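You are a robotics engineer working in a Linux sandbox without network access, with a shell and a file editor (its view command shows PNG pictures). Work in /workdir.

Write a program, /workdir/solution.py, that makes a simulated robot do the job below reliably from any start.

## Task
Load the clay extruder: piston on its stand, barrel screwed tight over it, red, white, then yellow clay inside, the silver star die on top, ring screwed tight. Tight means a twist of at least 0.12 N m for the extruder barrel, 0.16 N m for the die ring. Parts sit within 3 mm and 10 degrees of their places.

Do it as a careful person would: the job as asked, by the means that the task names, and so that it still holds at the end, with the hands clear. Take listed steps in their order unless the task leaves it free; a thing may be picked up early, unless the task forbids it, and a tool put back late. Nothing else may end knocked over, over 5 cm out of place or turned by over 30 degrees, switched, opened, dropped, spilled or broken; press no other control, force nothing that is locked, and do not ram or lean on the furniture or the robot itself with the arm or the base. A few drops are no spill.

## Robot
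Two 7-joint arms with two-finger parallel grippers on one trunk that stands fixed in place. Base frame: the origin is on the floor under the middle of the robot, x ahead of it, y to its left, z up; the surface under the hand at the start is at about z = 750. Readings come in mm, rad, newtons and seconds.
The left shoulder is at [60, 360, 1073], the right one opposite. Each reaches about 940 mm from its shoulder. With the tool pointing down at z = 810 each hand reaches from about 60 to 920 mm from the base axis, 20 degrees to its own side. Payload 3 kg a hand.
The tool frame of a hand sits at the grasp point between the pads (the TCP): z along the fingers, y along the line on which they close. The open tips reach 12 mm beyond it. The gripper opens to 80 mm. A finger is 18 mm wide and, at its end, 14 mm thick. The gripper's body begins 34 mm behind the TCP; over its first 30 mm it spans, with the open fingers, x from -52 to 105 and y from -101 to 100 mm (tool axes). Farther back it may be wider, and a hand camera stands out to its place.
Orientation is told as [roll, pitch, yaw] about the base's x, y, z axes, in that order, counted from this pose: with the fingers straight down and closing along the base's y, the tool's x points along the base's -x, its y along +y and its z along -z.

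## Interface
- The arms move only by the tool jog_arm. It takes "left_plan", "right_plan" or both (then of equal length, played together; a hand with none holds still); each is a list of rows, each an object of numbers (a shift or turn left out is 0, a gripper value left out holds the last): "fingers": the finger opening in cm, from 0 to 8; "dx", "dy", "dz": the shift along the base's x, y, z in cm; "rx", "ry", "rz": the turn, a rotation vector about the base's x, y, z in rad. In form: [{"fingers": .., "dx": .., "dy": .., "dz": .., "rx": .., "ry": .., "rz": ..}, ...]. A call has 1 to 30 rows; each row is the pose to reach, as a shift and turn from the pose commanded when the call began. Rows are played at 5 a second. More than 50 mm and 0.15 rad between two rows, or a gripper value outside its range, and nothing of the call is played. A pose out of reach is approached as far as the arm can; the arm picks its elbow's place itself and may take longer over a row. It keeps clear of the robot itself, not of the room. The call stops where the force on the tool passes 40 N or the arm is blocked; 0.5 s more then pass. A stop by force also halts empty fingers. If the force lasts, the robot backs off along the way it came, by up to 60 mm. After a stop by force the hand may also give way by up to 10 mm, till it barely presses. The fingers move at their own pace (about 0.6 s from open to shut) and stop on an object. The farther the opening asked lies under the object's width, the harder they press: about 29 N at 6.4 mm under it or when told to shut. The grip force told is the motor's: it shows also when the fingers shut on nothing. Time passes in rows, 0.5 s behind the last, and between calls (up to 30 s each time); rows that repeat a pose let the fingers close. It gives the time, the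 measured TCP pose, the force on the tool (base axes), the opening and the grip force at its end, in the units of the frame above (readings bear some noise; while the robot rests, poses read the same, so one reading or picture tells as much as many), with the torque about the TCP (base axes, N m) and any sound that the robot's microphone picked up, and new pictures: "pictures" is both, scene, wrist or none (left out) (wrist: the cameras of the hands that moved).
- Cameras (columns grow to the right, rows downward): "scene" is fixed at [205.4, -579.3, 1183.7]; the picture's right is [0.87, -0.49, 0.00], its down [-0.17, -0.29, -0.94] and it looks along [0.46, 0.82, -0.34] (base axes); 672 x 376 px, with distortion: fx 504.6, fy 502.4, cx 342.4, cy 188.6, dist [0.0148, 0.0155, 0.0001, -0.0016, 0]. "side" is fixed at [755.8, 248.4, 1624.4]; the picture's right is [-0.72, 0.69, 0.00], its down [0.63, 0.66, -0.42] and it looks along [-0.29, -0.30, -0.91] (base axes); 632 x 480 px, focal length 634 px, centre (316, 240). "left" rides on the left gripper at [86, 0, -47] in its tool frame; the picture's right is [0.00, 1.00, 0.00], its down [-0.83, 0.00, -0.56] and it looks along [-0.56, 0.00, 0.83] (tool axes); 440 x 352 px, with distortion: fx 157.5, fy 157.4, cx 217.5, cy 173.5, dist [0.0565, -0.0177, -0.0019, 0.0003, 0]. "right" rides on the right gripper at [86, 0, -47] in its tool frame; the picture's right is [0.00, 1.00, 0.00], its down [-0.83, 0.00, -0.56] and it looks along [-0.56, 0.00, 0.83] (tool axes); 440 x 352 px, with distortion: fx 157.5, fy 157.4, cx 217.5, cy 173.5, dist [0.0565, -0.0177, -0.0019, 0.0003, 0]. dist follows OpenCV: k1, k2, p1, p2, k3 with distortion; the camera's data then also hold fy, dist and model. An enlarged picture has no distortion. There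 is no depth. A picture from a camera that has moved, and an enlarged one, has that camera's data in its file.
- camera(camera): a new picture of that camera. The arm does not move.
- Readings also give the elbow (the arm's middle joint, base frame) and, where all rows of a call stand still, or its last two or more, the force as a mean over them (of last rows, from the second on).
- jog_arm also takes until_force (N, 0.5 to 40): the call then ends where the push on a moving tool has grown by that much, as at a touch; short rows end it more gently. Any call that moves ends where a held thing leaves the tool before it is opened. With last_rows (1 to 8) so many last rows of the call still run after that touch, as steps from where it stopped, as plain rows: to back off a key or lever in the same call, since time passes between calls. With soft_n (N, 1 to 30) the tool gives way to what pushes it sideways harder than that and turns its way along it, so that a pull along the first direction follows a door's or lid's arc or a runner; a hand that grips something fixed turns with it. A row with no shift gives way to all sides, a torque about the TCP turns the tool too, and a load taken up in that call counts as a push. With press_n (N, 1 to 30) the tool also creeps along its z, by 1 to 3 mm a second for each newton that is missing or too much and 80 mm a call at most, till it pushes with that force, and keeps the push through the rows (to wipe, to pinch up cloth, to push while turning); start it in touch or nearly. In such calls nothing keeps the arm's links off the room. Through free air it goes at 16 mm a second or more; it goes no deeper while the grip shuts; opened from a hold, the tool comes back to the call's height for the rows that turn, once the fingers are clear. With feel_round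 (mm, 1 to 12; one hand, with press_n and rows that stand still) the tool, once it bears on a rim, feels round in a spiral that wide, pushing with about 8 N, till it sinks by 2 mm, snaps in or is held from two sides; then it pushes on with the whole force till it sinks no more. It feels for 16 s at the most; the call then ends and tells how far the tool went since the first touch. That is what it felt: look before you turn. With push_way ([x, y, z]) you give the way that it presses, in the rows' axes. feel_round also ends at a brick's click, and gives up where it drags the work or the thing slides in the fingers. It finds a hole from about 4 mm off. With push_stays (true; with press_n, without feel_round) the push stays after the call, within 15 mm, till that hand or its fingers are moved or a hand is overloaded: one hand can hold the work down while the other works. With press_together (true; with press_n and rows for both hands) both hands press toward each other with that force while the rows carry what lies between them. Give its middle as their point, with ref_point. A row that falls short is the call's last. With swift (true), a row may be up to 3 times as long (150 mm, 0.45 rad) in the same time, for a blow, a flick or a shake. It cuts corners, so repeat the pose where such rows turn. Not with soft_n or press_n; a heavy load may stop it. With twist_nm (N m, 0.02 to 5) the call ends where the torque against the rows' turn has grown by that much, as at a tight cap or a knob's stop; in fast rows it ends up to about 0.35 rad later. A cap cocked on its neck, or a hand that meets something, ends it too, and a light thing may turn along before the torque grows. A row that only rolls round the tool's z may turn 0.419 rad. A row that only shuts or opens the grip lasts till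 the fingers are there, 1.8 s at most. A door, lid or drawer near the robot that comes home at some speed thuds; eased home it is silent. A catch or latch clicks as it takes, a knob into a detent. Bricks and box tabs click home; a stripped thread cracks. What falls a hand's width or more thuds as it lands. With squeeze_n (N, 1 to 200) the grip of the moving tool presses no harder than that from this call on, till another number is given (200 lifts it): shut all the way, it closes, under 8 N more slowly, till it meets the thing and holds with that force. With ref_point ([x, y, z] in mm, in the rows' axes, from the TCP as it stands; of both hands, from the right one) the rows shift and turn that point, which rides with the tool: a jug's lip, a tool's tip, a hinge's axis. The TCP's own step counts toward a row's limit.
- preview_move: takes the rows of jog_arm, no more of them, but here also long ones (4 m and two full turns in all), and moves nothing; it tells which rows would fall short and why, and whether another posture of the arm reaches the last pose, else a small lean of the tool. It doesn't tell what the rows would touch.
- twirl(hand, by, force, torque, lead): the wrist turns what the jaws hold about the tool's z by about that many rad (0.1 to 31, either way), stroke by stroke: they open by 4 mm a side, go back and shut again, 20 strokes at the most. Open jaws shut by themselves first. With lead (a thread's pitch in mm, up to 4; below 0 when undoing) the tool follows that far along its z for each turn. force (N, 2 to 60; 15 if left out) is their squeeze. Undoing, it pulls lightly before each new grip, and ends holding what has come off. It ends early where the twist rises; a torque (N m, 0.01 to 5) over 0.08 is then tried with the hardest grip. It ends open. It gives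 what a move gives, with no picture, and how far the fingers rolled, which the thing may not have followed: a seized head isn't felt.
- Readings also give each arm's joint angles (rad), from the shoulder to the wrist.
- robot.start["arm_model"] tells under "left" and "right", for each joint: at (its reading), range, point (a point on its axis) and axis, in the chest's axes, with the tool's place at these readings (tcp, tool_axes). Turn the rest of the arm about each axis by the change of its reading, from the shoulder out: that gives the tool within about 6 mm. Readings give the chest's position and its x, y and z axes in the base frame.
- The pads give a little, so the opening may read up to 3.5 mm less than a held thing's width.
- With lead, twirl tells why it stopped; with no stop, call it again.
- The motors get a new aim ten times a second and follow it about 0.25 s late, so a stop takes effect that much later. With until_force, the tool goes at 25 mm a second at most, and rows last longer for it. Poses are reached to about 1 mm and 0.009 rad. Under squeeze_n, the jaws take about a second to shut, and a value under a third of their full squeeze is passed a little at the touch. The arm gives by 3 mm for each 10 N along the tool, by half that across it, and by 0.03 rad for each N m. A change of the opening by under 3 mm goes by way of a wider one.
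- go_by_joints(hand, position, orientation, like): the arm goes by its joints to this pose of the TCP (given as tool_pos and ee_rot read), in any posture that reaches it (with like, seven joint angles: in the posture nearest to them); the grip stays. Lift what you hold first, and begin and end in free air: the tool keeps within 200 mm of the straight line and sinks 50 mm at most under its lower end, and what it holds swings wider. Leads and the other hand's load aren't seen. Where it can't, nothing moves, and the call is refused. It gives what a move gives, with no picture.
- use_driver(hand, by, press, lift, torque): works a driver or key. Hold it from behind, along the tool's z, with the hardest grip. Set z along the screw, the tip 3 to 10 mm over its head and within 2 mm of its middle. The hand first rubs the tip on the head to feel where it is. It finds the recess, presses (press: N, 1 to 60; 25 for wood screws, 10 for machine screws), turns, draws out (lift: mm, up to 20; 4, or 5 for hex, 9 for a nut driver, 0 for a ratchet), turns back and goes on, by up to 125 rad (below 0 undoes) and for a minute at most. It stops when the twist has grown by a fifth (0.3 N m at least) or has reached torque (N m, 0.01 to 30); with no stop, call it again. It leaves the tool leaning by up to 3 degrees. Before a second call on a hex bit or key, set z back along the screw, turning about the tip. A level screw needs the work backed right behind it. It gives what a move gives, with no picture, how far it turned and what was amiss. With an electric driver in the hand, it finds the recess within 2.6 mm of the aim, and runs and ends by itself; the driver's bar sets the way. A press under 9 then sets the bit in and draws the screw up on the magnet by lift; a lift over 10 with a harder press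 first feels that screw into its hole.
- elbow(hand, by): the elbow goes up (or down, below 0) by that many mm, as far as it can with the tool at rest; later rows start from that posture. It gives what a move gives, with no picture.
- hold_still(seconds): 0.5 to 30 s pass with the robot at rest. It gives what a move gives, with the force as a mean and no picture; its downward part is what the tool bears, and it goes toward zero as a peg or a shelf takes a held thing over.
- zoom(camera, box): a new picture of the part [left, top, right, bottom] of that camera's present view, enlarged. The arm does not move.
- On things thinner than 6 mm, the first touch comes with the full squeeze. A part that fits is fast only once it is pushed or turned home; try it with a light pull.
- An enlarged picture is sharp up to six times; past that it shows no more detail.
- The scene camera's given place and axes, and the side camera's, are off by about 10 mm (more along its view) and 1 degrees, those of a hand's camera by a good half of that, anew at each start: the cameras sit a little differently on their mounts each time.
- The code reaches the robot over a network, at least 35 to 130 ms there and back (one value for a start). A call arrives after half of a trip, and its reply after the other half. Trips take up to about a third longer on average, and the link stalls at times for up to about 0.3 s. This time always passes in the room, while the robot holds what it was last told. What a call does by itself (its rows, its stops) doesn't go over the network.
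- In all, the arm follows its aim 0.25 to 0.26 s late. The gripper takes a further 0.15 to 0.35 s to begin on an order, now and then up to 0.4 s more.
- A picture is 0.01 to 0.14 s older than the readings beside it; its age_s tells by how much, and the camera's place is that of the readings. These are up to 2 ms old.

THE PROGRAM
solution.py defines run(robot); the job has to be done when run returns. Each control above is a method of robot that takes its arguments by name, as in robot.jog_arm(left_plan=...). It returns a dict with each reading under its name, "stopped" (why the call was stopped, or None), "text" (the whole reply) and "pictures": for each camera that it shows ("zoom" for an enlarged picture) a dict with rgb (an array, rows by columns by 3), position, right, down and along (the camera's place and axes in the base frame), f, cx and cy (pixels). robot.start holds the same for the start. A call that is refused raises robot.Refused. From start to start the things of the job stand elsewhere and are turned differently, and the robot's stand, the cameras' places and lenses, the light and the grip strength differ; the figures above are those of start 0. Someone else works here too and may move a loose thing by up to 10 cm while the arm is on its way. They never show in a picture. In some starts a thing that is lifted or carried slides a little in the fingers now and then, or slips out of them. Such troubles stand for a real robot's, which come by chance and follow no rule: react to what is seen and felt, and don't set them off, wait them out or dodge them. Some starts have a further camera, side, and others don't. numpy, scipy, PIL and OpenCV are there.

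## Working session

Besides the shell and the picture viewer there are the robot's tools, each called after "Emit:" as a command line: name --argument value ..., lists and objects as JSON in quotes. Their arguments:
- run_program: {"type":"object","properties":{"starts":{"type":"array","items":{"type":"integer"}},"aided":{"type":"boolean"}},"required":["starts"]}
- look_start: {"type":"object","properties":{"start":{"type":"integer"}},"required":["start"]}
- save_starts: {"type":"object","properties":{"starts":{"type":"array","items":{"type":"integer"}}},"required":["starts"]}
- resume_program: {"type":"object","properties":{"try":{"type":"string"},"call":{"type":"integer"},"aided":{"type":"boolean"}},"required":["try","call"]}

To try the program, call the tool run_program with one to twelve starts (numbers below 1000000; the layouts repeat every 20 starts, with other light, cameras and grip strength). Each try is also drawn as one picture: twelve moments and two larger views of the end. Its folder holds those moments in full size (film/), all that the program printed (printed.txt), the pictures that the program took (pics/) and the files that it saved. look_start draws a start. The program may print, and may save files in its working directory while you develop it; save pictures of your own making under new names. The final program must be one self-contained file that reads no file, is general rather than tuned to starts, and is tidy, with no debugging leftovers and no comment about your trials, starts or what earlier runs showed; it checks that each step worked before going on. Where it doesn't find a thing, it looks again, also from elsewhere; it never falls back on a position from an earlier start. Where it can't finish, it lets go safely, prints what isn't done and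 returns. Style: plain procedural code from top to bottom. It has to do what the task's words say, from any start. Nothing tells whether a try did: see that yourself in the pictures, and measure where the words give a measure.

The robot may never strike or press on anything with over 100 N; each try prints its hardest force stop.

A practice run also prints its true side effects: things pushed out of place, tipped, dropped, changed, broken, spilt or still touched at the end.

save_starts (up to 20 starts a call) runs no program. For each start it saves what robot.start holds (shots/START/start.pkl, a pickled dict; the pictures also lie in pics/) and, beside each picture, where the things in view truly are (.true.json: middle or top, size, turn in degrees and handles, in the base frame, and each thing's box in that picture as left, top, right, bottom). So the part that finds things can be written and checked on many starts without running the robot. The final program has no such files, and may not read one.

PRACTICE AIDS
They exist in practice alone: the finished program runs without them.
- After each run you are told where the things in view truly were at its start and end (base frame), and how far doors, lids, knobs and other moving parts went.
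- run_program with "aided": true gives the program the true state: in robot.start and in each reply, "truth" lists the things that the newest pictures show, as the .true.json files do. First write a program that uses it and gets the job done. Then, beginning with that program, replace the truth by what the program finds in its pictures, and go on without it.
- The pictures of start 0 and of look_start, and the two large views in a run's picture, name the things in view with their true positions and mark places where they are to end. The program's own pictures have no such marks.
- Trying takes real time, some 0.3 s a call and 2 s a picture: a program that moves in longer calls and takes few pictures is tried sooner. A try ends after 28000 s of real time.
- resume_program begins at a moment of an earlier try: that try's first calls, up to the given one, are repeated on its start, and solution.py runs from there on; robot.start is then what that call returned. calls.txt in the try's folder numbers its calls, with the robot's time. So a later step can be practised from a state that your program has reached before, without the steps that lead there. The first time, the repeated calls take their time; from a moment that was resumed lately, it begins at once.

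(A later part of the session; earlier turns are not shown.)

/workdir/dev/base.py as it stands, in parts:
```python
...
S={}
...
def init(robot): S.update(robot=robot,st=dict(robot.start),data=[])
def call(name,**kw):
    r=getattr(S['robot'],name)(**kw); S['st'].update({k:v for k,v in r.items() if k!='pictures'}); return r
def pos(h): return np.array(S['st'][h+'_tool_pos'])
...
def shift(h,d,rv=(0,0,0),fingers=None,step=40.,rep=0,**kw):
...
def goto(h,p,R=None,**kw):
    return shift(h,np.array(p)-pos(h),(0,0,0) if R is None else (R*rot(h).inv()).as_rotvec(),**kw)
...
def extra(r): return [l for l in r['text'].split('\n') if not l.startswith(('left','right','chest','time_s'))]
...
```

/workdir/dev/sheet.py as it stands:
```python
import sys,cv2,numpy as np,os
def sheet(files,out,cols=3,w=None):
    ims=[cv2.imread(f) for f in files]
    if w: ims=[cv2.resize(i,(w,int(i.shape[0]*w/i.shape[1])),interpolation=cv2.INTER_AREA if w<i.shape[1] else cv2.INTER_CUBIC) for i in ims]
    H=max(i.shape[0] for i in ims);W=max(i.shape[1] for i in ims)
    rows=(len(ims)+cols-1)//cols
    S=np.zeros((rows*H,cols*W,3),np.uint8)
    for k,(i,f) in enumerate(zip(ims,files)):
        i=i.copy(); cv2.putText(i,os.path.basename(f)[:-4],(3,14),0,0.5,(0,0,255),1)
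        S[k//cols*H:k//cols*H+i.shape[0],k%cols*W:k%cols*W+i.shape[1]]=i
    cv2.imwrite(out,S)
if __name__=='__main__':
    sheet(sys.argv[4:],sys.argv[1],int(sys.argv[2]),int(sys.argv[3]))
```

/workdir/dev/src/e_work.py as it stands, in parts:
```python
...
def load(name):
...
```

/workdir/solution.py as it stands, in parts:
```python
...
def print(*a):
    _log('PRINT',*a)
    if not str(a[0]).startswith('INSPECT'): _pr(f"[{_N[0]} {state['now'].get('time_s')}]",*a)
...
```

```bash
cd /workdir; cut -c1-260 runs/013_start0/log.txt | sed -n '1,135p' | sed 's/stopped in row/sir/; s/, /,/g'
```

```text
2 2.1 travel<park<make_room R 6   pos [480.2,-378.7,1050.0] rot [0.002,-0.001,0.0] F [-0.1,0.0,0.1] M [-0.02,0.01,0.0] w 80.1 0.0 j7 -0.014 
3 6.1 travel<confirm_stand<find_stand L 17   pos [656.2,-19.6,959.9] rot [0.002,0.002,-2.238] F [0.7,-0.8,0.3] M [0.0,-0.03,0.01] w 79.9 0.1 j7 -1.543 
     fit [4] confirm_stand<find_stand<prepare at [698.14  20.58 842.39] d [ 6.14 -5.42 -1.61] tilt [ 0. -0.] q 0.88
5 7.7 travel<calibrate<prepare L 3   pos [645.2,-46.0,918.9] rot [0.0,0.002,-2.238] F [-0.5,-0.3,0.3] M [0.03,0.04,-0.02] w 79.9 0.0 j7 -1.491 
7 9.3 calibrate<prepare L 4   pos [695.9,22.2,887.1] rot [0.0,0.0,-2.238] F [-0.1,0.1,0.9] M [-0.02,0.0,0.01] w 79.9 0.1 j7 -1.611 
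9 12.8 calibrate<prepare L 14   pos [667.2,-43.0,905.5] rot [-0.001,0.002,-0.485] F [0.1,0.2,0.0] M [0.02,0.03,-0.02] w 79.9 0.0 j7 0.112 
11 14.5 calibrate<prepare L 4   pos [702.0,85.4,906.1] rot [0.0,-0.402,-0.494] F [0.0,-0.2,0.6] M [-0.01,0.01,-0.02] w 79.9 0.1 j7 -0.131 
13 17.5 calibrate<prepare L 11   pos [698.3,20.8,890.3] rot [0.002,-0.006,0.808] F [0.2,0.0,-0.1] M [0.02,-0.03,0.02] w 79.9 0.1 j7 1.173 
     fit [6,8,10,12,14] calibrate<prepare at [700.03  19.94 844.57] d [ 1.89 -0.64  0.57] tilt [-0.  0.] q 0.9
     mount [ 88.01   1.77 -48.87] [-8.98 -0.13 -2.78]
     fit [6] calibrate<prepare at [700.03  19.94 844.57] d [0. 0. 0.] tilt [-0.  0.] q 0.99
     fit [8] calibrate<prepare at [700.03  19.94 844.57] d [-0. -0.  0.] tilt [-0.  0.] q 0.83
     fit [10] calibrate<prepare at [700.03  19.94 844.57] d [-0. -0. -0.] tilt [-0.  0.] q 0.93
     fit [12] calibrate<prepare at [700.03  19.94 844.57] d [ 0.  0. -0.] tilt [-0.  0.] q 0.84
     fit [14] calibrate<prepare at [700.03  19.94 844.57] d [ 0. -0. -0.] tilt [-0.  0.] q 0.95
15 21.4 travel<park<make_room L 12   pos [480.2,378.5,1051.7] rot [0.002,-0.003,-0.005] F [0.3,-1.0,0.1] M [0.01,0.01,-0.01] w 79.9 0.0 j7 0.136 
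16 25.8 travel<calibrate<prepare R 18   pos [643.1,85.6,919.6] rot [0.002,-0.004,2.286] F [-0.6,0.2,-1.2] M [0.01,-0.03,0.0] w 80.1 0.1 j7 -1.527 
18 27.4 calibrate<prepare R 4   pos [701.9,19.4,888.4] rot [0.0,-0.004,2.283] F [-0.4,0.5,-0.7] M [0.02,0.0,0.01] w 80.1 0.1 j7 -1.648 
20 31.0 calibrate<prepare R 14   pos [735.3,-40.2,904.3] rot [0.0,-0.004,0.534] F [0.2,0.3,-0.5] M [-0.01,0.0,-0.02] w 80.1 0.0 j7 -0.126 
22 32.7 calibrate<prepare R 4   pos [644.8,55.1,910.3] rot [-0.004,-0.401,0.54] F [0.2,-0.9,-0.6] M [-0.01,0.01,0.02] w 80.1 0.1 j7 0.079 
24 35.7 calibrate<prepare R 11   pos [701.4,21.9,888.1] rot [0.003,0.0,-0.766] F [-0.1,-0.1,-0.5] M [0.02,0.02,0.02] w 80.1 0.1 j7 1.166 
     fit [17,19,21,23,25] calibrate<prepare at [700.2   19.82 844.57] d [ 0.17 -0.12 -0.  ] tilt [0. 0.] q 0.81
     mount [ 84.96  -1.14 -45.22] [-5.92  2.08  9.67]
     fit [17] calibrate<prepare at [700.2   19.82 844.57] d [-0.  0.  0.] tilt [0. 0.] q 1.0
     fit [19] calibrate<prepare at [700.2   19.82 844.57] d [ 0. -0. -0.] tilt [0. 0.] q 0.74
     fit [21] calibrate<prepare at [700.2   19.82 844.57] d [-0.  0.  0.] tilt [0. 0.] q 0.79
     fit [23] calibrate<prepare at [700.2   19.82 844.57] d [ 0. -0. -0.] tilt [0. 0.] q 0.7
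     fit [25] calibrate<prepare at [700.2   19.82 844.57] d [ 0. -0.  0.] tilt [ 0. -0.] q 0.92
====== piston call 25 wall 46
26 39.0 travel<survey_views<survey R 8   pos [651.7,-102.5,995.1] rot [0.002,-0.003,-0.004] F [0.6,0.9,-0.1] M [-0.01,0.0,0.01] w 80.1 0.1 j7 0.328 
29 41.9 travel<park<make_room R 9   pos [477.3,-378.1,1049.7] rot [0.002,0.004,-0.005] F [0.5,-0.2,0.3] M [-0.01,0.02,-0.03] w 80.1 0.0 j7 0.147 
30 44.3 travel<survey_views<survey L 8   pos [649.8,145.3,993.1] rot [0.002,-0.003,-0.005] F [0.0,0.4,-0.4] M [0.0,-0.02,0.02] w 79.9 0.0 j7 0.265 
     identify {'piston': ([740.2,102.8,759.6],np.float64(1.0)),'barrel': ([597.4,31.0,759.6],np.float64(1.0)),'red clay': ([601.7,108.1,759.6],np.float64(1.0)),'white clay': ([593.2,-111.0,759.6],np.float64(1.0)),'yellow clay': ([663.1,182.7,
33 51.6 travel<pick L 18 3.18  pos [740.6,102.0,909.0] rot [0.002,-0.002,-2.267] F [0.0,0.1,0.5] M [-0.01,0.0,0.02] w 31.4 0.1 j7 -1.892 
     fit [34] recognise<check_undisturbed<pick at [738.28 104.03 759.57] d [-1.96  1.22  0.  ] tilt [0. 0.] q 0.8
35 53.2 pick L 4   pos [739.5,100.9,803.2] rot [0.002,-0.002,-2.265] F [1.0,0.3,0.3] M [-0.04,-0.02,0.02] w 31.4 0.0 j7 -1.88 
     fit [36] recognise<pick at [739.03 104.01 759.57] d [-1.21  1.2   0.  ] tilt [0. 0.] q 0.92
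37 55.8 pick L 8  {'until_force': 6} pos [739.6,104.6,774.8] rot [0.002,-0.002,-2.265] F [0.7,0.3,0.0] M [-0.01,0.02,0.01] w 31.4 0.0 j7 -1.883 
38 57.2 pick L 2 0.0 {'squeeze_n': 200} pos [739.5,104.6,774.8] rot [0.002,-0.002,-2.265] F [0.07,-0.01,0.25] M [-0.02,-0.03,-0.01] w 20.8 29.4 j7 -1.883 
     fit [39] pick at [738.76 103.4  759.57] d [-0.27 -0.61  0.  ] tilt [ 0. -0.] q 0.76
40 59.7 travel<insert L 8   pos [702.1,22.1,898.3] rot [0.002,-0.005,-2.244] F [0.5,-0.3,-1.0] M [0.02,-0.02,0.03] w 20.8 29.6 j7 -1.738 
     fit [41] check_hold<insert at [701.4   20.87 883.16] d [0.04 0.02 0.09] tilt [0.2  0.17] q 0.79
     fit [41] check_hold<insert at [701.79  21.45 883.7 ] d [0.44 0.6  0.63] tilt [0.62 0.25] q 0.8
     fit [42] locate_stand<insert at [699.77  19.71 844.57] d [-0.42 -0.11  0.  ] tilt [ 0. -0.] q 0.82
43 61.6 centre_over_stand<insert L 3   pos [699.4,22.4,878.4] rot [0.002,-0.005,-2.244] F [0.1,-0.4,-1.1] M [0.01,-0.02,0.03] w 20.8 29.1 j7 -1.735 
44 62.6 centre_over_stand<insert L 2   pos [700.2,20.5,879.4] rot [0.002,-0.005,-2.244] F [0.5,-0.3,-0.6] M [-0.03,-0.01,-0.02] w 20.8 29.3 j7 -1.733 
45 63.6 centre_over_stand<insert L 2   pos [701.2,21.5,877.8] rot [0.002,-0.005,-2.244] F [0.0,-0.7,0.0] M [0.03,0.0,-0.02] w 20.8 28.5 j7 -1.735 
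46 64.7 centre_over_stand<insert L 2   pos [700.4,20.6,879.5] rot [0.002,-0.005,-2.244] F [-0.3,-0.3,-0.4] M [0.0,-0.01,-0.03] w 20.8 28.9 j7 -1.733 
47 68.0 insert L 13  {'until_force': 4} pos [700.2,20.5,867.6] rot [0.002,-0.005,-2.244] F [0.6,-0.2,-0.2] M [-0.01,0.01,-0.01] w 20.8 29.2 j7 -1.731 sir 13 (left hand): the force on the tool changed by as much as was asked; the commanded po
48 70.4 insert L 8  {'press_n': 5} pos [700.4,20.3,867.6] rot [0.002,-0.005,-2.244] F [-1.3,1.09,4.48] M [0.03,0.03,-0.02] w 20.8 28.8 j7 -1.73 
     fit [49] check_hold<insert at [699.66  19.07 852.53] d [0.01 0.02 0.16] tilt [0.24 0.16] q 0.81
     fit [49] check_hold<insert at [700.16  19.73 853.07] d [0.5  0.68 0.7 ] tilt [0.46 0.03] q 0.82
50 72.6 let_go L 2 3.18  pos [700.4,20.4,867.6] rot [0.002,-0.005,-2.244] F [0.0,0.06,-0.13] M [0.03,0.01,-0.03] w 31.8 0.0 j7 -1.73 
51 73.8 travel<inspect L 3 6.0  pos [699.4,20.2,901.1] rot [0.002,-0.005,-2.244] F [0.3,0.0,-0.2] M [-0.01,0.02,0.01] w 59.7 0.1 j7 -1.73 
53 75.4 travel<inspect L 3 6.0  pos [645.1,-48.4,906.0] rot [0.0,0.004,-2.236] F [-0.6,0.5,0.0] M [-0.01,0.01,-0.01] w 59.7 0.1 j7 -1.583 
     fit [52,54] inspect at [700.1   19.74 852.98] d [0.43 0.67 0.41] tilt [ 0.22 -0.21] q 0.92
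PRINT INSPECT piston [0.43 0.67 0.41] [ 0.22 -0.21] 0.9248714360433739 1.0
     fit [52,54] inspect at [700.05  19.67 844.57] d [0.38 0.6  0.  ] tilt [ 0. -0.] q 0.76
====== barrel call 54 wall 105
55 77.2 travel<pick L 4 4.0  pos [597.8,30.4,912.8] rot [-0.005,0.004,-2.341] F [-0.8,0.8,-0.3] M [0.0,-0.01,-0.03] w 39.7 0.2 j7 -1.74 
     fit [56] recognise<check_undisturbed<pick at [596.68  32.08 759.57] d [-0.74  1.06  0.  ] tilt [ 0. -0.] q 0.92
     fit [56] recognise<check_undisturbed<pick at [600.49 109.53 759.57] d [-1.19  1.47  0.  ] tilt [-0.  0.] q 0.99
57 78.4 pick L 2   pos [599.2,31.6,866.1] rot [-0.003,0.004,-2.343] F [0.5,0.7,0.5] M [-0.01,0.0,0.0] w 39.7 0.1 j7 -1.731 
     fit [58] recognise<pick at [597.05  32.04 759.57] d [-0.37  1.02  0.  ] tilt [ 0. -0.] q 0.83
59 81.7 pick L 12  {'until_force': 6} pos [595.3,30.9,816.8] rot [-0.003,0.004,-2.343] F [-0.2,-0.3,0.4] M [0.02,-0.04,-0.02] w 39.7 0.1 j7 -1.731 
60 83.1 pick L 2 0.0 {'squeeze_n': 200} pos [595.2,31.0,816.7] rot [-0.005,0.005,-2.343] F [0.04,0.0,0.02] M [0.02,-0.01,0.01] w 29.5 29.0 j7 -1.731 
     fit [61] pick at [596.46  31.97 759.57] d [-0.59 -0.07  0.  ] tilt [ 0. -0.] q 0.87
62 85.5 travel<insert L 8   pos [699.8,17.2,942.7] rot [-0.007,0.004,-2.236] F [0.5,0.2,-1.3] M [-0.02,0.01,0.0] w 29.5 29.3 j7 -1.705 
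     fit [63] check_hold<insert at [700.72  18.67 885.63] d [-0.1   0.34  0.07] tilt [ 0.25 -0.27] q 0.89
     fit [63] check_hold<insert at [700.83  18.98 885.87] d [0.   0.65 0.31] tilt [ 0.41 -0.22] q 0.89
     fit [64] locate_stand<insert at [699.83  19.76 844.57] d [-0.22  0.09  0.  ] tilt [ 0. -0.] q 0.87
65 87.5 centre_over_stand<insert L 3   pos [697.5,18.2,925.8] rot [-0.007,0.004,-2.236] F [-0.4,-1.0,-0.6] M [0.03,0.01,0.02] w 29.5 29.0 j7 -1.703 
66 88.5 centre_over_stand<insert L 2   pos [698.7,18.5,927.4] rot [-0.007,0.004,-2.236] F [-0.6,0.2,-1.2] M [-0.01,0.0,0.02] w 29.5 29.4 j7 -1.705 
67 93.7 insert L 22  {'until_force': 4} pos [698.3,18.5,906.5] rot [-0.007,0.004,-2.236] F [0.6,0.6,-1.8] M [-0.01,-0.01,0.03] w 29.6 29.2 j7 -1.702 sir 22 (left hand): the force on the tool changed by as much as was asked; the commanded pos
68 95.9 insert L 8  {'press_n': 5} pos [698.4,18.4,906.5] rot [-0.007,0.004,-2.234] F [-0.87,1.64,3.8] M [0.05,0.06,0.06] w 29.6 28.9 j7 -1.7 
     fit [69] check_hold<insert at [699.47  19.95 849.41] d [0.04 0.43 0.05] tilt [ 0.13 -0.31] q 0.89
     fit [69] check_hold<insert at [699.65  20.29 849.65] d [0.23 0.76 0.29] tilt [ 0.24 -0.27] q 0.89
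70 98.1 let_go L 2 4.0  pos [698.3,18.4,906.4] rot [-0.007,0.004,-2.234] F [0.02,0.39,0.05] M [0.02,0.0,0.01] w 39.5 0.1 j7 -1.7 
71 99.5 screw L 3   pos [699.3,19.7,893.3] rot [-0.002,-0.002,-2.236] F [0.8,-0.4,0.1] M [0.01,-0.01,-0.03] w 39.5 0.0 j7 -1.707 
72 102.1 screw L 10   pos [699.4,19.4,894.3] rot [-0.002,0.0,1.241] F [-0.9,0.2,-0.1] M [0.0,0.03,-0.03] w 39.5 0.0 j7 1.518 
73 103.1 screw L 2   pos [699.4,19.9,897.2] rot [-0.001,0.0,1.237] F [-0.4,0.3,-0.4] M [-0.02,0.0,0.0] w 39.5 0.1 j7 1.517 
74 104.4 screw L 1 0.0 {'squeeze_n': 200} pos [699.5,19.8,897.3] rot [-0.001,0.0,1.237] F [0.43,-0.04,0.07] M [-0.02,0.04,0.0] w 29.9 29.5 j7 1.517 
75 108.6 screw L 17  {'press_n': 8,'twist_nm': 0.08} pos [700.2,19.6,896.1] rot [-0.002,0.0,2.498] F [-2.1,1.4,6.2] M [0.04,0.08,-0.02] w 29.9 28.9 j7 -3.098 
76 110.6 let_go<screw L 2 4.0  pos [700.2,19.6,896.1] rot [-0.002,0.0,2.499] F [0.05,0.08,-0.12] M [0.01,-0.01,0.0] w 40.0 0.0 j7 -3.096 
77 114.0 screw L 14   pos [699.4,20.4,892.8] rot [0.0,-0.002,1.242] F [-0.3,-1.0,3.2] M [0.03,0.01,0.01] w 40.0 0.0 j7 1.557 
78 115.1 screw L 2   pos [699.2,19.6,895.5] rot [0.0,-0.002,1.237] F [0.6,0.2,-0.9] M [0.02,-0.01,0.0] w 40.0 0.0 j7 1.553 
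79 116.3 screw L 1 0.0 {'squeeze_n': 200} pos [699.6,19.5,895.8] rot [0.0,-0.002,1.237] F [0.94,-0.49,0.02] M [0.03,0.05,0.05] w 29.4 29.7 j7 1.553 
80 120.5 screw L 17  {'press_n': 8,'twist_nm': 0.08} pos [700.1,19.6,894.8] rot [0.0,0.0,2.496] F [-2.0,2.5,6.7] M [0.0,0.09,0.02] w 29.4 29.0 j7 -3.07 
81 122.4 let_go<screw L 2 4.0  pos [700.1,19.6,894.8] rot [0.0,0.0,2.496] F [-0.02,0.02,0.32] M [0.01,-0.01,0.01] w 39.5 0.1 j7 -3.07 
82 125.8 screw L 14   pos [699.9,20.2,892.6] rot [-0.004,0.002,1.241] F [1.4,1.0,3.1] M [0.03,0.03,-0.02] w 39.5 0.1 j7 1.574 
83 126.8 screw L 2   pos [698.3,20.1,892.7] rot [0.0,0.002,1.236] F [-0.2,0.4,0.6] M [0.02,0.0,0.0] w 39.5 0.1 j7 1.571 
84 128.1 screw L 1 0.0 {'squeeze_n': 200} pos [699.8,20.0,893.0] rot [0.002,0.004,1.234] F [1.7,-0.83,0.0] M [0.01,0.16,0.01] w 29.6 29.1 j7 1.569 
85 132.3 screw L 17  {'press_n': 8,'twist_nm': 0.08} pos [699.5,19.9,891.7] rot [0.002,0.004,2.496] F [0.6,0.5,4.9] M [-0.02,0.04,-0.01] w 29.6 29.3 j7 -3.051 
86 134.1 let_go<screw L 2 4.0  pos [699.5,19.9,891.7] rot [0.002,0.004,2.496] F [-0.14,0.11,0.17] M [0.01,0.02,-0.04] w 39.6 0.1 j7 -3.051 
87 137.6 screw L 14   pos [700.3,19.7,892.5] rot [-0.007,-0.002,1.243] F [0.1,-0.2,7.2] M [0.05,0.08,0.01] w 39.6 0.1 j7 1.606 
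88 138.6 screw L 2   pos [699.6,20.1,892.5] rot [-0.003,0.0,1.238] F [0.0,0.1,1.1] M [0.03,0.01,0.01] w 39.6 0.0 j7 1.6 
89 139.7 screw L 1 0.0 {'squeeze_n': 200} pos [700.0,20.0,892.5] rot [-0.002,-0.002,1.238] F [1.28,-0.7,2.18] M [0.06,0.06,0.02] w 29.7 28.7 j7 1.6 
90 143.9 screw L 17  {'press_n': 8,'twist_nm': 0.08} pos [699.6,20.0,891.4] rot [-0.002,0.0,2.498] F [-0.7,1.4,7.9] M [0.01,0.09,0.0] w 29.7 29.1 j7 -3.03 
91 145.6 let_go<screw L 2 4.0  pos [699.5,20.0,891.4] rot [-0.002,0.0,2.498] F [0.19,0.05,0.42] M [0.03,-0.02,-0.03] w 39.7 0.1 j7 -3.03 
92 149.0 screw L 14   pos [700.3,19.9,892.4] rot [-0.005,0.002,1.239] F [-0.1,0.3,7.5] M [0.13,0.08,0.01] w 39.7 0.0 j7 1.618 
93 150.1 screw L 2   pos [699.0,20.4,893.3] rot [-0.001,0.002,1.238] F [1.1,0.8,-0.2] M [-0.03,-0.02,0.01] w 39.7 0.0 j7 1.616 
94 151.3 screw L 1 0.0 {'squeeze_n': 200} pos [699.8,20.4,892.5] rot [0.0,0.002,1.238] F [2.33,-0.83,-0.03] M [0.04,0.1,0.0] w 29.7 29.1 j7 1.614 
95 155.5 screw L 17  {'press_n': 8,'twist_nm': 0.08} pos [699.2,20.1,891.2] rot [0.001,0.001,2.49] F [-3.6,0.6,6.7] M [0.03,0.09,0.0] w 29.7 28.7 j7 -3.026 
96 157.1 let_go<screw L 2 4.0  pos [699.2,20.1,891.2] rot [0.002,0.002,2.493] F [-0.04,0.0,-0.01] M [-0.04,-0.03,-0.01] w 40.1 0.0 j7 -3.025 
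97 160.6 screw L 14   pos [699.5,19.8,892.4] rot [-0.004,-0.005,1.246] F [-0.3,-1.7,7.5] M [0.14,0.06,0.01] w 40.1 0.0 j7 1.637 
98 161.6 screw L 2   pos [699.1,21.2,892.3] rot [-0.002,-0.003,1.242] F [0.3,0.5,-0.1] M [0.01,-0.04,0.0] w 40.1 0.1 j7 1.632 
99 162.9 screw L 1 0.0 {'squeeze_n': 200} pos [699.8,20.8,892.5] rot [0.0,-0.001,1.242] F [1.77,-0.79,0.01] M [0.01,0.11,0.02] w 30.2 28.6 j7 1.632 
100 167.1 screw L 17  {'press_n': 8,'twist_nm': 0.08} pos [698.7,20.7,891.1] rot [0.002,0.002,2.5] F [-3.0,-0.1,6.1] M [0.04,0.06,0.0] w 30.2 28.9 j7 -3.011 
101 169.3 let_go<screw L 2 4.0  pos [698.7,20.7,891.1] rot [0.002,0.002,2.5] F [0.06,-0.13,-0.02] M [0.03,0.03,-0.02] w 40.1 0.1 j7 -3.011 
102 172.8 screw L 14   pos [700.1,20.8,892.1] rot [-0.005,0.002,1.241] F [-0.2,-0.5,8.5] M [0.16,-0.02,0.04] w 40.1 0.1 j7 1.634 
103 173.8 screw L 2   pos [699.8,20.6,892.2] rot [0.0,0.003,1.237] F [-0.5,-0.2,0.3] M [0.02,-0.02,-0.05] w 40.1 0.0 j7 1.63 
104 175.1 screw L 1 0.0 {'squeeze_n': 200} pos [699.8,20.6,892.2] rot [0.0,0.003,1.237] F [0.44,-0.12,0.05] M [0.01,0.04,0.01] w 30.0 28.9 j7 1.63 
105 179.3 screw L 17  {'press_n': 8,'twist_nm': 0.08} pos [699.1,20.2,891.1] rot [0.0,0.003,2.494] F [-3.7,1.0,7.1] M [0.01,0.11,-0.03] w 30.0 29.1 j7 -3.011 
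106 181.2 let_go<screw L 2 4.0  pos [699.1,20.2,891.2] rot [0.0,0.003,2.496] F [-0.11,-0.22,0.09] M [0.02,0.02,0.01] w 39.9 0.1 j7 -3.009 
107 184.6 screw L 14   pos [700.5,21.3,892.1] rot [-0.007,0.0,1.246] F [1.0,0.7,7.4] M [0.1,0.1,0.01] w 39.9 0.1 j7 1.641 
108 185.6 screw L 2   pos [700.1,21.0,892.4] rot [-0.004,0.002,1.241] F [-1.0,0.3,0.2] M [-0.02,0.02,-0.03] w 39.9 0.0 j7 1.637 
109 186.9 screw L 1 0.0 {'squeeze_n': 200} pos [700.3,20.9,892.5] rot [-0.002,0.002,1.241] F [0.32,-0.35,0.14] M [-0.01,0.04,0.02] w 29.8 29.2 j7 1.637 
110 191.2 screw L 17  {'press_n': 8,'twist_nm': 0.08} pos [699.5,20.4,891.5] rot [0.0,0.0,2.491] F [-5.8,1.8,7.2] M [-0.01,0.04,0.0] w 29.8 29.2 j7 -3.012 
111 193.0 let_go<screw L 2 4.0  pos [699.5,20.4,891.5] rot [-0.002,0.0,2.492] F [-0.02,0.13,0.04] M [0.0,0.0,0.0] w 40.0 0.1 j7 -3.011 
112 196.4 screw L 14   pos [701.6,20.3,892.3] rot [-0.005,-0.002,1.248] F [0.4,0.0,8.4] M [0.08,0.06,0.02] w 40.0 0.0 j7 1.646 
113 197.5 screw L 2   pos [700.1,20.4,892.4] rot [-0.001,0.0,1.243] F [0.4,0.3,0.4] M [-0.02,0.02,-0.01] w 40.0 0.1 j7 1.642 
114 198.7 screw L 1 0.0 {'squeeze_n': 200} pos [700.5,20.4,892.4] rot [-0.001,0.0,1.243] F [1.32,-0.29,0.01] M [0.0,0.09,0.02] w 30.0 29.3 j7 1.641 
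115 202.9 screw L 17  {'press_n': 8,'twist_nm': 0.08} pos [700.1,20.1,890.9] rot [0.0,0.0,2.498] F [-2.0,0.1,7.4] M [-0.01,0.08,-0.04] w 30.0 29.2 j7 -3.005 
116 204.8 let_go<screw L 2 4.0  pos [700.1,20.1,890.9] rot [0.0,0.0,2.498] F [0.18,-0.04,-0.07] M [0.02,0.01,0.03] w 40.3 0.0 j7 -3.004 
117 208.2 screw L 14   pos [700.8,19.5,892.0] rot [-0.007,-0.003,1.239] F [3.9,-2.0,8.6] M [0.15,0.19,0.0] w 40.3 0.1 j7 1.642 
118 209.3 screw L 2   pos [698.2,19.5,892.0] rot [-0.002,-0.002,1.234] F [0.1,0.9,0.8] M [-0.01,0.02,0.02] w 40.3 0.0 j7 1.639 
119 210.5 screw L 1 0.0 {'squeeze_n': 200} pos [699.2,19.5,892.3] rot [-0.002,0.0,1.234] F [1.81,-0.95,0.15] M [0.01,0.12,0.01] w 30.3 29.1 j7 1.639 
120 214.7 screw L 17  {'press_n': 8,'twist_nm': 0.08} pos [700.5,19.4,891.0] rot [0.002,0.002,2.505] F [1.8,-0.8,6.2] M [0.09,0.08,-0.05] w 30.3 29.2 j7 -3.0 
121 216.4 let_go<screw L 2 4.0  pos [700.5,19.4,891.0] rot [0.002,0.002,2.505] F [0.11,0.1,0.2] M [0.03,0.01,-0.01] w 40.3 0.1 j7 -2.998 
122 219.8 screw L 14   pos [700.3,19.4,892.1] rot [-0.005,-0.005,1.234] F [-0.1,0.7,7.4] M [0.06,0.06,0.03] w 40.3 0.1 j7 1.641 
123 220.9 screw L 2   pos [697.3,20.8,891.9] rot [-0.002,-0.005,1.229] F [-0.2,-0.5,-0.1] M [-0.02,0.03,-0.02] w 40.3 0.0 j7 1.635 
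124 222.1 screw L 1 0.0 {'squeeze_n': 200} pos [698.2,20.5,892.4] rot [-0.002,-0.004,1.229] F [2.58,-1.07,-0.25] M [0.01,0.07,0.06] w 30.0 28.6 j7 1.635 
125 226.4 screw L 17  {'press_n': 8,'twist_nm': 0.08} pos [698.2,20.2,890.9] rot [0.002,0.0,2.504] F [-0.4,-1.2,9.0] M [0.08,0.14,-0.03] w 30.0 28.4 j7 -2.997 
126 228.2 let_go<screw L 2 4.0  pos [698.2,20.2,890.9] rot [0.002,0.0,2.504] F [-0.17,-0.12,0.37] M [-0.01,-0.02,-0.04] w 40.1 0.1 j7 -2.997 
127 231.7 screw L 14   pos [698.7,19.7,892.0] rot [-0.003,0.002,1.239] F [3.5,-1.9,7.0] M [0.15,0.12,-0.06] w 40.1 0.0 j7 1.642 
```

```bash
cd /workdir; cat dev/base.py > solution.py; cat >> solution.py <<'E'

def run(robot):
    init(robot)
    h='left'
    def s(tag,r): print(tag,pos(h),S['st'][h+'_force'],extra(r))
    goto(h,[600,150-230*0+100,800],fingers=0,rep=1); print(pos(h))
    for press in (5,10):
      for variant in ('up','still','open','stays'):
        goto(h,[pos(h)[0],pos(h)[1],766],rep=1)
        s('  touch',shift(h,[0,0,-8],step=1,until_force=4))
        s('  press',shift(h,[0,0,0],rep=7,press_n=press,push_stays=variant=='stays'))
        z=pos(h)[2]
        if variant=='still': s('  still',shift(h,[0,0,0],rep=1))
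        if variant=='open': s('  open',shift(h,[0,0,0],rep=1,fingers=20))
        s('  up10',shift(h,[0,0,10],rep=1,fingers=0)); print(variant,press,'rise',pos(h)[2]-z)
    goto(h,[560,200,900],rep=1)
    goto('right',[600,-60,900],rep=1)
    call('camera',camera='scene')
E
python3 dev/sheet.py view/sv.png 3 640 runs/013_start0/film/0[1-6]*.png
```

```text
(no output)
```

Emit:
run_program --starts '[0]' --aided true

```text
start 0: the program ran to its end; ended at 64 s after 40 calls; force stops 0; side effects: none; picture: runs/014_start0/film.png
truly, at the start (base frame, mm): piston middle [739.0, 104.0, 766.0], turned 81.0 degrees; clay slug middle [601.0, 109.0, 767.0], turned -100.0 degrees; clay slug middle [594.0, -111.0, 767.0], turned -56.0 degrees; clay slug middle [664.0, 182.0, 767.0], turned -147.0 degrees; star die middle [698.0, -138.0, 770.0], turned -134.0 degrees; extruder barrel middle [597.0, 32.0, 798.0], turned -24.0 degrees; die ring middle [599.0, 188.0, 766.0], turned -43.0 degrees; square die middle [635.0, -148.0, 770.0], turned -90.0 degrees; notebook middle [615.0, 385.0, 756.0], turned 7.0 degrees; scale power key middle [781.0, -324.0, 772.0], slid to -0.0 (shut 0.0, open 2.0); extruder stand middle [705.0, 20.0, 809.0], turned -90.0 degrees; clay work board middle [670.0, 20.0, 754.0], turned -90.0 degrees; scale tare key middle [778.0, -418.0, 772.0], slid to -0.0 (shut 0.0, open 2.0)
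truly, at the end (base frame, mm): piston middle [739.0, 104.0, 766.0], turned 81.0 degrees; clay slug middle [601.0, 109.0, 767.0], turned -100.0 degrees; clay slug middle [594.0, -111.0, 767.0], turned -56.0 degrees; clay slug middle [664.0, 182.0, 767.0], turned -147.0 degrees; star die middle [698.0, -138.0, 770.0], turned -134.0 degrees; extruder barrel middle [597.0, 32.0, 798.0], turned -24.0 degrees; die ring middle [599.0, 188.0, 766.0], turned -43.0 degrees; square die middle [635.0, -148.0, 770.0], turned -90.0 degrees; extruder stand middle [705.0, 20.0, 809.0], turned -90.0 degrees; clay work board middle [670.0, 20.0, 754.0], turned -90.0 degrees; notebook middle [615.0, 385.0, 756.0], turned 7.0 degrees; microfibre cloth middle [865.0, 218.0, 761.0], its own corners [[789.0, 301.0, 753.0], [785.0, 291.0, 759.0], [773.0, 286.0, 762.0], [795.0, 302.0, 770.0]], 27% lying open; scale power key middle [781.0, -324.0, 772.0], slid to -0.0 (shut 0.0, open 2.0); unbaked clay toadstool middle [850.0, 400.0, 782.0], turned -70.0 degrees; baking tile middle [850.0, 400.0, 753.0], turned -87.0 degrees; scale tare key middle [778.0, -418.0, 772.0], slid to -0.0 (shut 0.0, open 2.0)
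truly, parts that move: scale power key slides from 0 (shut) to 2 (open) mm: -0 at the start, -0 to -0 on the way, -0 at the end; scale tare key slides from 0 (shut) to 2 (open) mm: -0 at the start, -0 to -0 on the way, -0 at the end; top pedestal drawer slides from 0 (shut) to 455 (open) mm: 0 at the start, 0 to 0 on the way, 0 at the end
 row 6 (left hand): the force on the tool changed by as much as was asked; the commanded pose now lies on the row's line, as far along as the tool got"]
  press [600.5 250.  762.3] [-0.8, -0.6, 3.7] []
  still [600.5 250.  762.3] [-0.4, -0.8, 4.7] []
  up10 [600.  249.9 769.5] [-0.6, -0.7, 0.0] []
still 5 rise 7.2000000000000455
  touch [599.7 249.3 762.5] [0.4, 0.0, -0.1] ["stopped in row 7 (left hand): the force on the tool changed by as much as was asked; the commanded pose now lies on the row's line, as far along as the tool got"]
  press [599.8 249.3 762.5] [-1.9, -0.2, 5.2] []
  open [599.7 249.3 762.5] [-0.1, 0.3, 0.0] []
  up10 [599.6 249.3 769.8] [0.3, -0.6, 1.1] []
open 5 rise 7.2999999999999545
  touch [599.9 249.  762.4] [0.1, -0.5, -0.2] ["stopped in row 7 (left hand): the force on the tool changed by as much as was asked; the commanded pose now lies on the row's line, as far along as the tool got"]
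  press [599.9 249.  762.4] [-1.7, 1.2, 5.9] []
  up10 [599.4 249.4 770.2] [-0.6, -0.1, -0.1] []
stays 5 rise 7.800000000000068
  touch [600.1 249.  762.5] [0.3, -0.2, 0.1] ["stopped in row 6 (left hand): the force on the tool changed by as much as was asked; the commanded pose now lies on the row's line, as far along as the tool got"]
  press [600.1 249.  762.5] [-1.4, -0.6, 10.9] []
  up10 [598.4 248.4 767.4] [0.5, 0.1, 0.7] []
up 10 rise 4.899999999999977
  touch [599.3 249.2 762.4] [0.8, 0.0, -1.0] ["stopped in row 7 (left hand): the force on the tool changed by as much as was asked; the commanded pose now lies on the row's line, as far along as the tool got"]
  press [599.3 249.1 762.4] [-4.1, 0.9, 10.2] []
  still [599.3 249.1 762.4] [-3.2, 1.3, 9.4] []
  up10 [598.9 249.3 767.7] [-0.4, -0.8, -0.1] []
still 10 rise 5.300000000000068
  touch [599.8 249.9 762.3] [-0.1, -0.7, 0.3] ["stopped in row 6 (left hand): the force on the tool changed by as much as was asked; the commanded pose now lies on the row's line, as far along as the tool got"]
  press [599.8 249.9 762.3] [-1.8, 0.6, 8.6] []
  open [599.7 249.9 762.4] [-0.3, -0.5, 0.5] []
  up10 [599.5 249.8 767.4] [-0.2, 0.2, 0.0] []
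open 10 rise 5.100000000000023
  touch [598.7 250.4 762.3] [0.3, 0.2, -0.3] ["stopped in row 8 (left hand): the force on the tool changed by as much as was asked; the commanded pose now lies on the row's line, as far along as the tool got"]
  press [598.7 250.3 762.3] [-4.2, 0.7, 8.7] []
  up10 [598.7 250.4 768.4] [-0.1, 0.2, -0.8] []
stays 10 rise 6.100000000000023
```

View /workdir/view/sv.png

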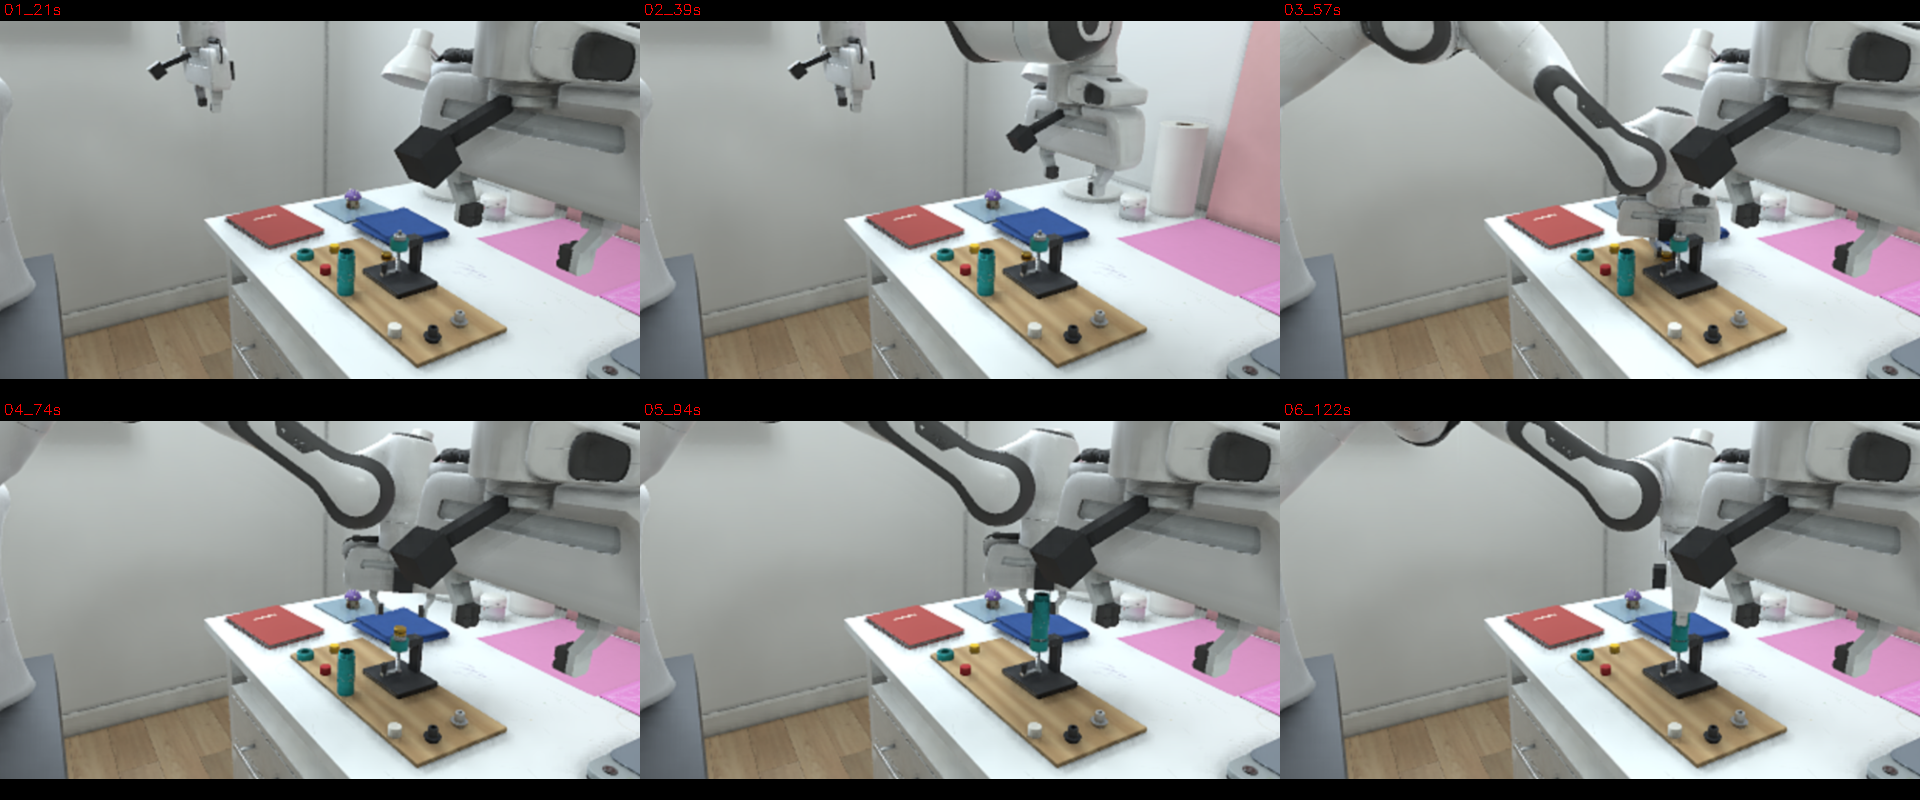

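```bash
cd /workdir; cat dev/base.py > solution.py; cat >> solution.py <<'E'

def run(robot):
    init(robot)
    rng=np.random.default_rng(int(pos('left')[0]*10))
    h='left'
    cmd=pos(h).copy(); out=[]
    def mv(pts,tag,**kw):
        nonlocal cmd
        rows=[dict(zip(('dx','dy','dz'),map(float,(p-cmd)/10))) for p in pts]
        call('jog_arm',left_plan=rows,**kw); d=pts[-1]-cmd; cmd=np.array(pts[-1],float)
        out.append((tag,cmd.copy(),d,pos(h)-cmd,S['st'][h+'_ee_rot']))
    def line(p,step):
        n=int(np.ceil(np.linalg.norm(p-cmd)/step)); return [cmd+(p-cmd)*(i+1)/n for i in range(n)]
    mv(line(np.array([680,60,1000.]),40),'first')
    for k in range(14):
      for tag in ('fast','fast rest3','ease','small','mid','guard'):
        T=np.array([680,60,1000.])+rng.uniform(-40,40,3)
        u=(cmd-T)/np.linalg.norm(cmd-T)
        if tag=='fast': mv(line(T,45)+[T],tag)
        if tag=='fast rest3': mv(line(T,45)+[T]*4,tag)
        if tag=='ease': mv(line(T+u*12,45)+[T+u*5,T+u*2,T,T],tag)
        if tag=='small': T=cmd+rng.normal(0,2,3); mv([T,T],tag)
        if tag=='mid': T=cmd+[0,0,-20]; mv(line(T,5)+[T],tag)
        if tag=='guard': T=cmd+[0,0,-10]; mv(line(T,1)+[T],tag,until_force=6)
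    pickle.dump(out,open('moves.pkl','wb'))
E
```

```text
(no output)
```

Emit:
run_program --starts '[0]' --aided true

```text
start 0: the program ran to its end; ended at 146 s after 85 calls; force stops 0; side effects: none; picture: runs/015_start0/film.png
truly, at the start (base frame, mm): piston middle [739.0, 104.0, 766.0], turned 81.0 degrees; clay slug middle [601.0, 109.0, 767.0], turned -100.0 degrees; clay slug middle [594.0, -111.0, 767.0], turned -56.0 degrees; clay slug middle [664.0, 182.0, 767.0], turned -147.0 degrees; star die middle [698.0, -138.0, 770.0], turned -134.0 degrees; extruder barrel middle [597.0, 32.0, 798.0], turned -24.0 degrees; die ring middle [599.0, 188.0, 766.0], turned -43.0 degrees; square die middle [635.0, -148.0, 770.0], turned -90.0 degrees; notebook middle [615.0, 385.0, 756.0], turned 7.0 degrees; scale power key middle [781.0, -324.0, 772.0], slid to -0.0 (shut 0.0, open 2.0); extruder stand middle [705.0, 20.0, 809.0], turned -90.0 degrees; clay work board middle [670.0, 20.0, 754.0], turned -90.0 degrees; scale tare key middle [778.0, -418.0, 772.0], slid to -0.0 (shut 0.0, open 2.0)
truly, at the end (base frame, mm): piston middle [739.0, 104.0, 766.0], turned 81.0 degrees; clay slug middle [601.0, 109.0, 767.0], turned -100.0 degrees; clay slug middle [594.0, -111.0, 767.0], turned -56.0 degrees; clay slug middle [664.0, 182.0, 767.0], turned -147.0 degrees; star die middle [698.0, -138.0, 770.0], turned -134.0 degrees; extruder barrel middle [597.0, 32.0, 798.0], turned -24.0 degrees; die ring middle [599.0, 188.0, 766.0], turned -43.0 degrees; extruder stand middle [705.0, 20.0, 809.0], turned -90.0 degrees; clay work board middle [670.0, 20.0, 754.0], turned -90.0 degrees; square die middle [635.0, -148.0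, 770.0], turned -90.0 degrees; microfibre cloth middle [865.0, 218.0, 761.0], its own corners [[789.0, 301.0, 753.0], [785.0, 291.0, 759.0], [773.0, 286.0, 762.0], [795.0, 302.0, 770.0]], 27% lying open; scale power key middle [781.0, -324.0, 772.0], slid to -0.0 (shut 0.0, open 2.0); notebook middle [615.0, 385.0, 756.0], turned 7.0 degrees; scale tare key middle [778.0, -418.0, 772.0], slid to -0.0 (shut 0.0, open 2.0); unbaked clay toadstool middle [850.0, 400.0, 782.0], turned -70.0 degrees
truly, parts that move: scale power key slides from 0 (shut) to 2 (open) mm: -0 at the start, -0 to -0 on the way, -0 at the end; scale tare key slides from 0 (shut) to 2 (open) mm: -0 at the start, -0 to -0 on the way, -0 at the end
```

```bash
cd /workdir; python3 - <<'E'
import pickle,numpy as np,glob
np.set_printoptions(precision=2,suppress=True,linewidth=170)
o=pickle.load(open(sorted(glob.glob('runs/*/moves.pkl'))[-1],'rb'))
E=np.array([x[3] for x in o]);D=np.array([x[2] for x in o]);T=np.array([x[0] for x in o])
for t in dict.fromkeys(T[1:]):
    i=np.where(T==t)[0]; print(f'{t:12}','mean',E[i].mean(0),'sd',E[i].std(0),'sd of change',(E[i]-E[i-1]).std(0),'corr prev',np.array([np.corrcoef(E[i,k],E[i-1,k])[0,1] for k in range(3)]))
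for x in o[:26]: print(f'{x[0]:12}',x[1],x[2],x[3],x[4])
E
```

```text
fast         mean [-0.12  0.01 -0.2 ] sd [0.5  0.85 1.22] sd of change [0.73 0.87 1.15] corr prev [-0.14  0.23  0.37]
fast rest3   mean [ 0.16  0.23 -0.27] sd [1.11 0.93 0.94] sd of change [1.   1.08 1.05] corr prev [0.43 0.27 0.56]
ease         mean [ 0.28  0.27 -0.35] sd [0.62 0.4  0.47] sd of change [0.87 0.85 0.8 ] corr prev [0.62 0.4  0.53]
small        mean [ 0.28  0.31 -0.43] sd [0.62 0.54 0.47] sd of change [0.41 0.44 0.37] corr prev [0.78 0.59 0.7 ]
mid          mean [ 0.34 -0.01 -0.37] sd [0.56 0.35 0.46] sd of change [0.54 0.53 0.59] corr prev [0.58 0.34 0.19]
guard        mean [ 0.28 -0.16 -0.25] sd [0.44 0.44 0.46] sd of change [0.66 0.57 0.72] corr prev [ 0.16 -0.04 -0.21]
first        [ 680.   60. 1000.] [ 140.4 -214.8 -116.1] [ 0.9 -0.7  1.7] [0.002, 0.002, 0.0]
fast         [645.96  72.1  980.68] [-34.04  12.1  -19.32] [-0.36  1.3   2.32] [0.0, 0.0, 0.0]
fast rest3   [654.42  79.67 965.02] [  8.46   7.57 -15.66] [-0.62  0.93  1.08] [0.0, 0.0, 0.0]
ease         [ 714.54   66.71 1027.01] [ 60.12 -12.96  61.98] [-0.64  0.79 -0.31] [0.0, 0.0, 0.0]
small        [ 716.27   66.76 1027.25] [1.73 0.05 0.24] [-0.27  1.24 -0.05] [0.0, 0.0, 0.0]
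mid          [ 716.27   66.76 1007.25] [  0.   0. -20.] [-0.07  0.24 -0.75] [0.0, 0.0, 0.0]
guard        [716.27  66.76 997.25] [  0.   0. -10.] [0.23 0.44 0.65] [0.0, 0.0, 0.0]
fast         [ 707.2    77.69 1006.68] [-9.08 10.93  9.43] [-0.1   0.21  0.02] [0.0, 0.0, 0.0]
fast rest3   [ 673.16   43.42 1005.22] [-34.04 -34.27  -1.46] [ 0.04 -0.82 -0.22] [0.0, 0.0, 0.0]
ease         [662.86  96.76 983.92] [-10.3   53.34 -21.3 ] [ 0.14 -0.66 -0.42] [0.0, 0.0, 0.0]
small        [662.47  95.26 982.3 ] [-0.39 -1.5  -1.62] [ 0.63 -0.76 -0.8 ] [0.0, 0.0, 0.0]
mid          [662.47  95.26 962.3 ] [  0.   0. -20.] [-0.17 -0.36 -0.2 ] [0.0, 0.0, 0.0]
guard        [662.47  95.26 952.3 ] [  0.   0. -10.] [ 0.03 -0.86 -0.8 ] [0.0, 0.0, 0.0]
fast         [ 644.52   23.4  1003.68] [-17.95 -71.86  51.38] [-0.62 -1.7   0.52] [0.0, 0.0, 0.0]
fast rest3   [687.75  36.04 986.96] [ 43.23  12.64 -16.72] [-1.85  0.46  0.74] [0.0, 0.0, 0.0]
ease         [ 641.42   38.45 1030.14] [-46.32   2.4   43.19] [-0.02 -0.15  0.06] [0.0, 0.0, 0.0]
small        [ 642.38   36.05 1028.69] [ 0.95 -2.39 -1.46] [-0.18  0.25  0.51] [0.0, 0.0, 0.0]
mid          [ 642.38   36.05 1008.69] [  0.   0. -20.] [ 0.22 -0.95 -0.29] [0.0, 0.0, 0.0]
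guard        [642.38  36.05 998.69] [  0.   0. -10.] [ 0.42 -0.05 -0.89] [0.0, 0.0, 0.0]
fast         [ 675.78   75.93 1023.53] [33.4  39.87 24.84] [-1.18  1.37  0.47] [0.0, 0.0, 0.0]
fast rest3   [ 675.03   40.71 1015.36] [ -0.75 -35.22  -8.17] [-0.93  0.19  0.04] [0.0, 0.0, 0.0]
ease         [649.68  74.67 963.08] [-25.36  33.95 -52.28] [-0.88  0.13 -0.38] [0.0, 0.0, 0.0]
small        [651.36  77.07 961.92] [ 1.68  2.4  -1.16] [-1.26  0.13 -0.62] [0.0, 0.0, 0.0]
mid          [651.36  77.07 941.92] [  0.   0. -20.] [-0.76  0.43 -0.82] [0.0, 0.0, 0.0]
guard        [651.36  77.07 931.92] [  0.   0. -10.] [0.14 0.23 0.18] [0.0, 0.0, 0.0]
fast         [ 689.47   62.66 1025.65] [ 38.12 -14.4   93.73] [-0.27  0.04 -0.15] [0.0, 0.0, 0.0]
```

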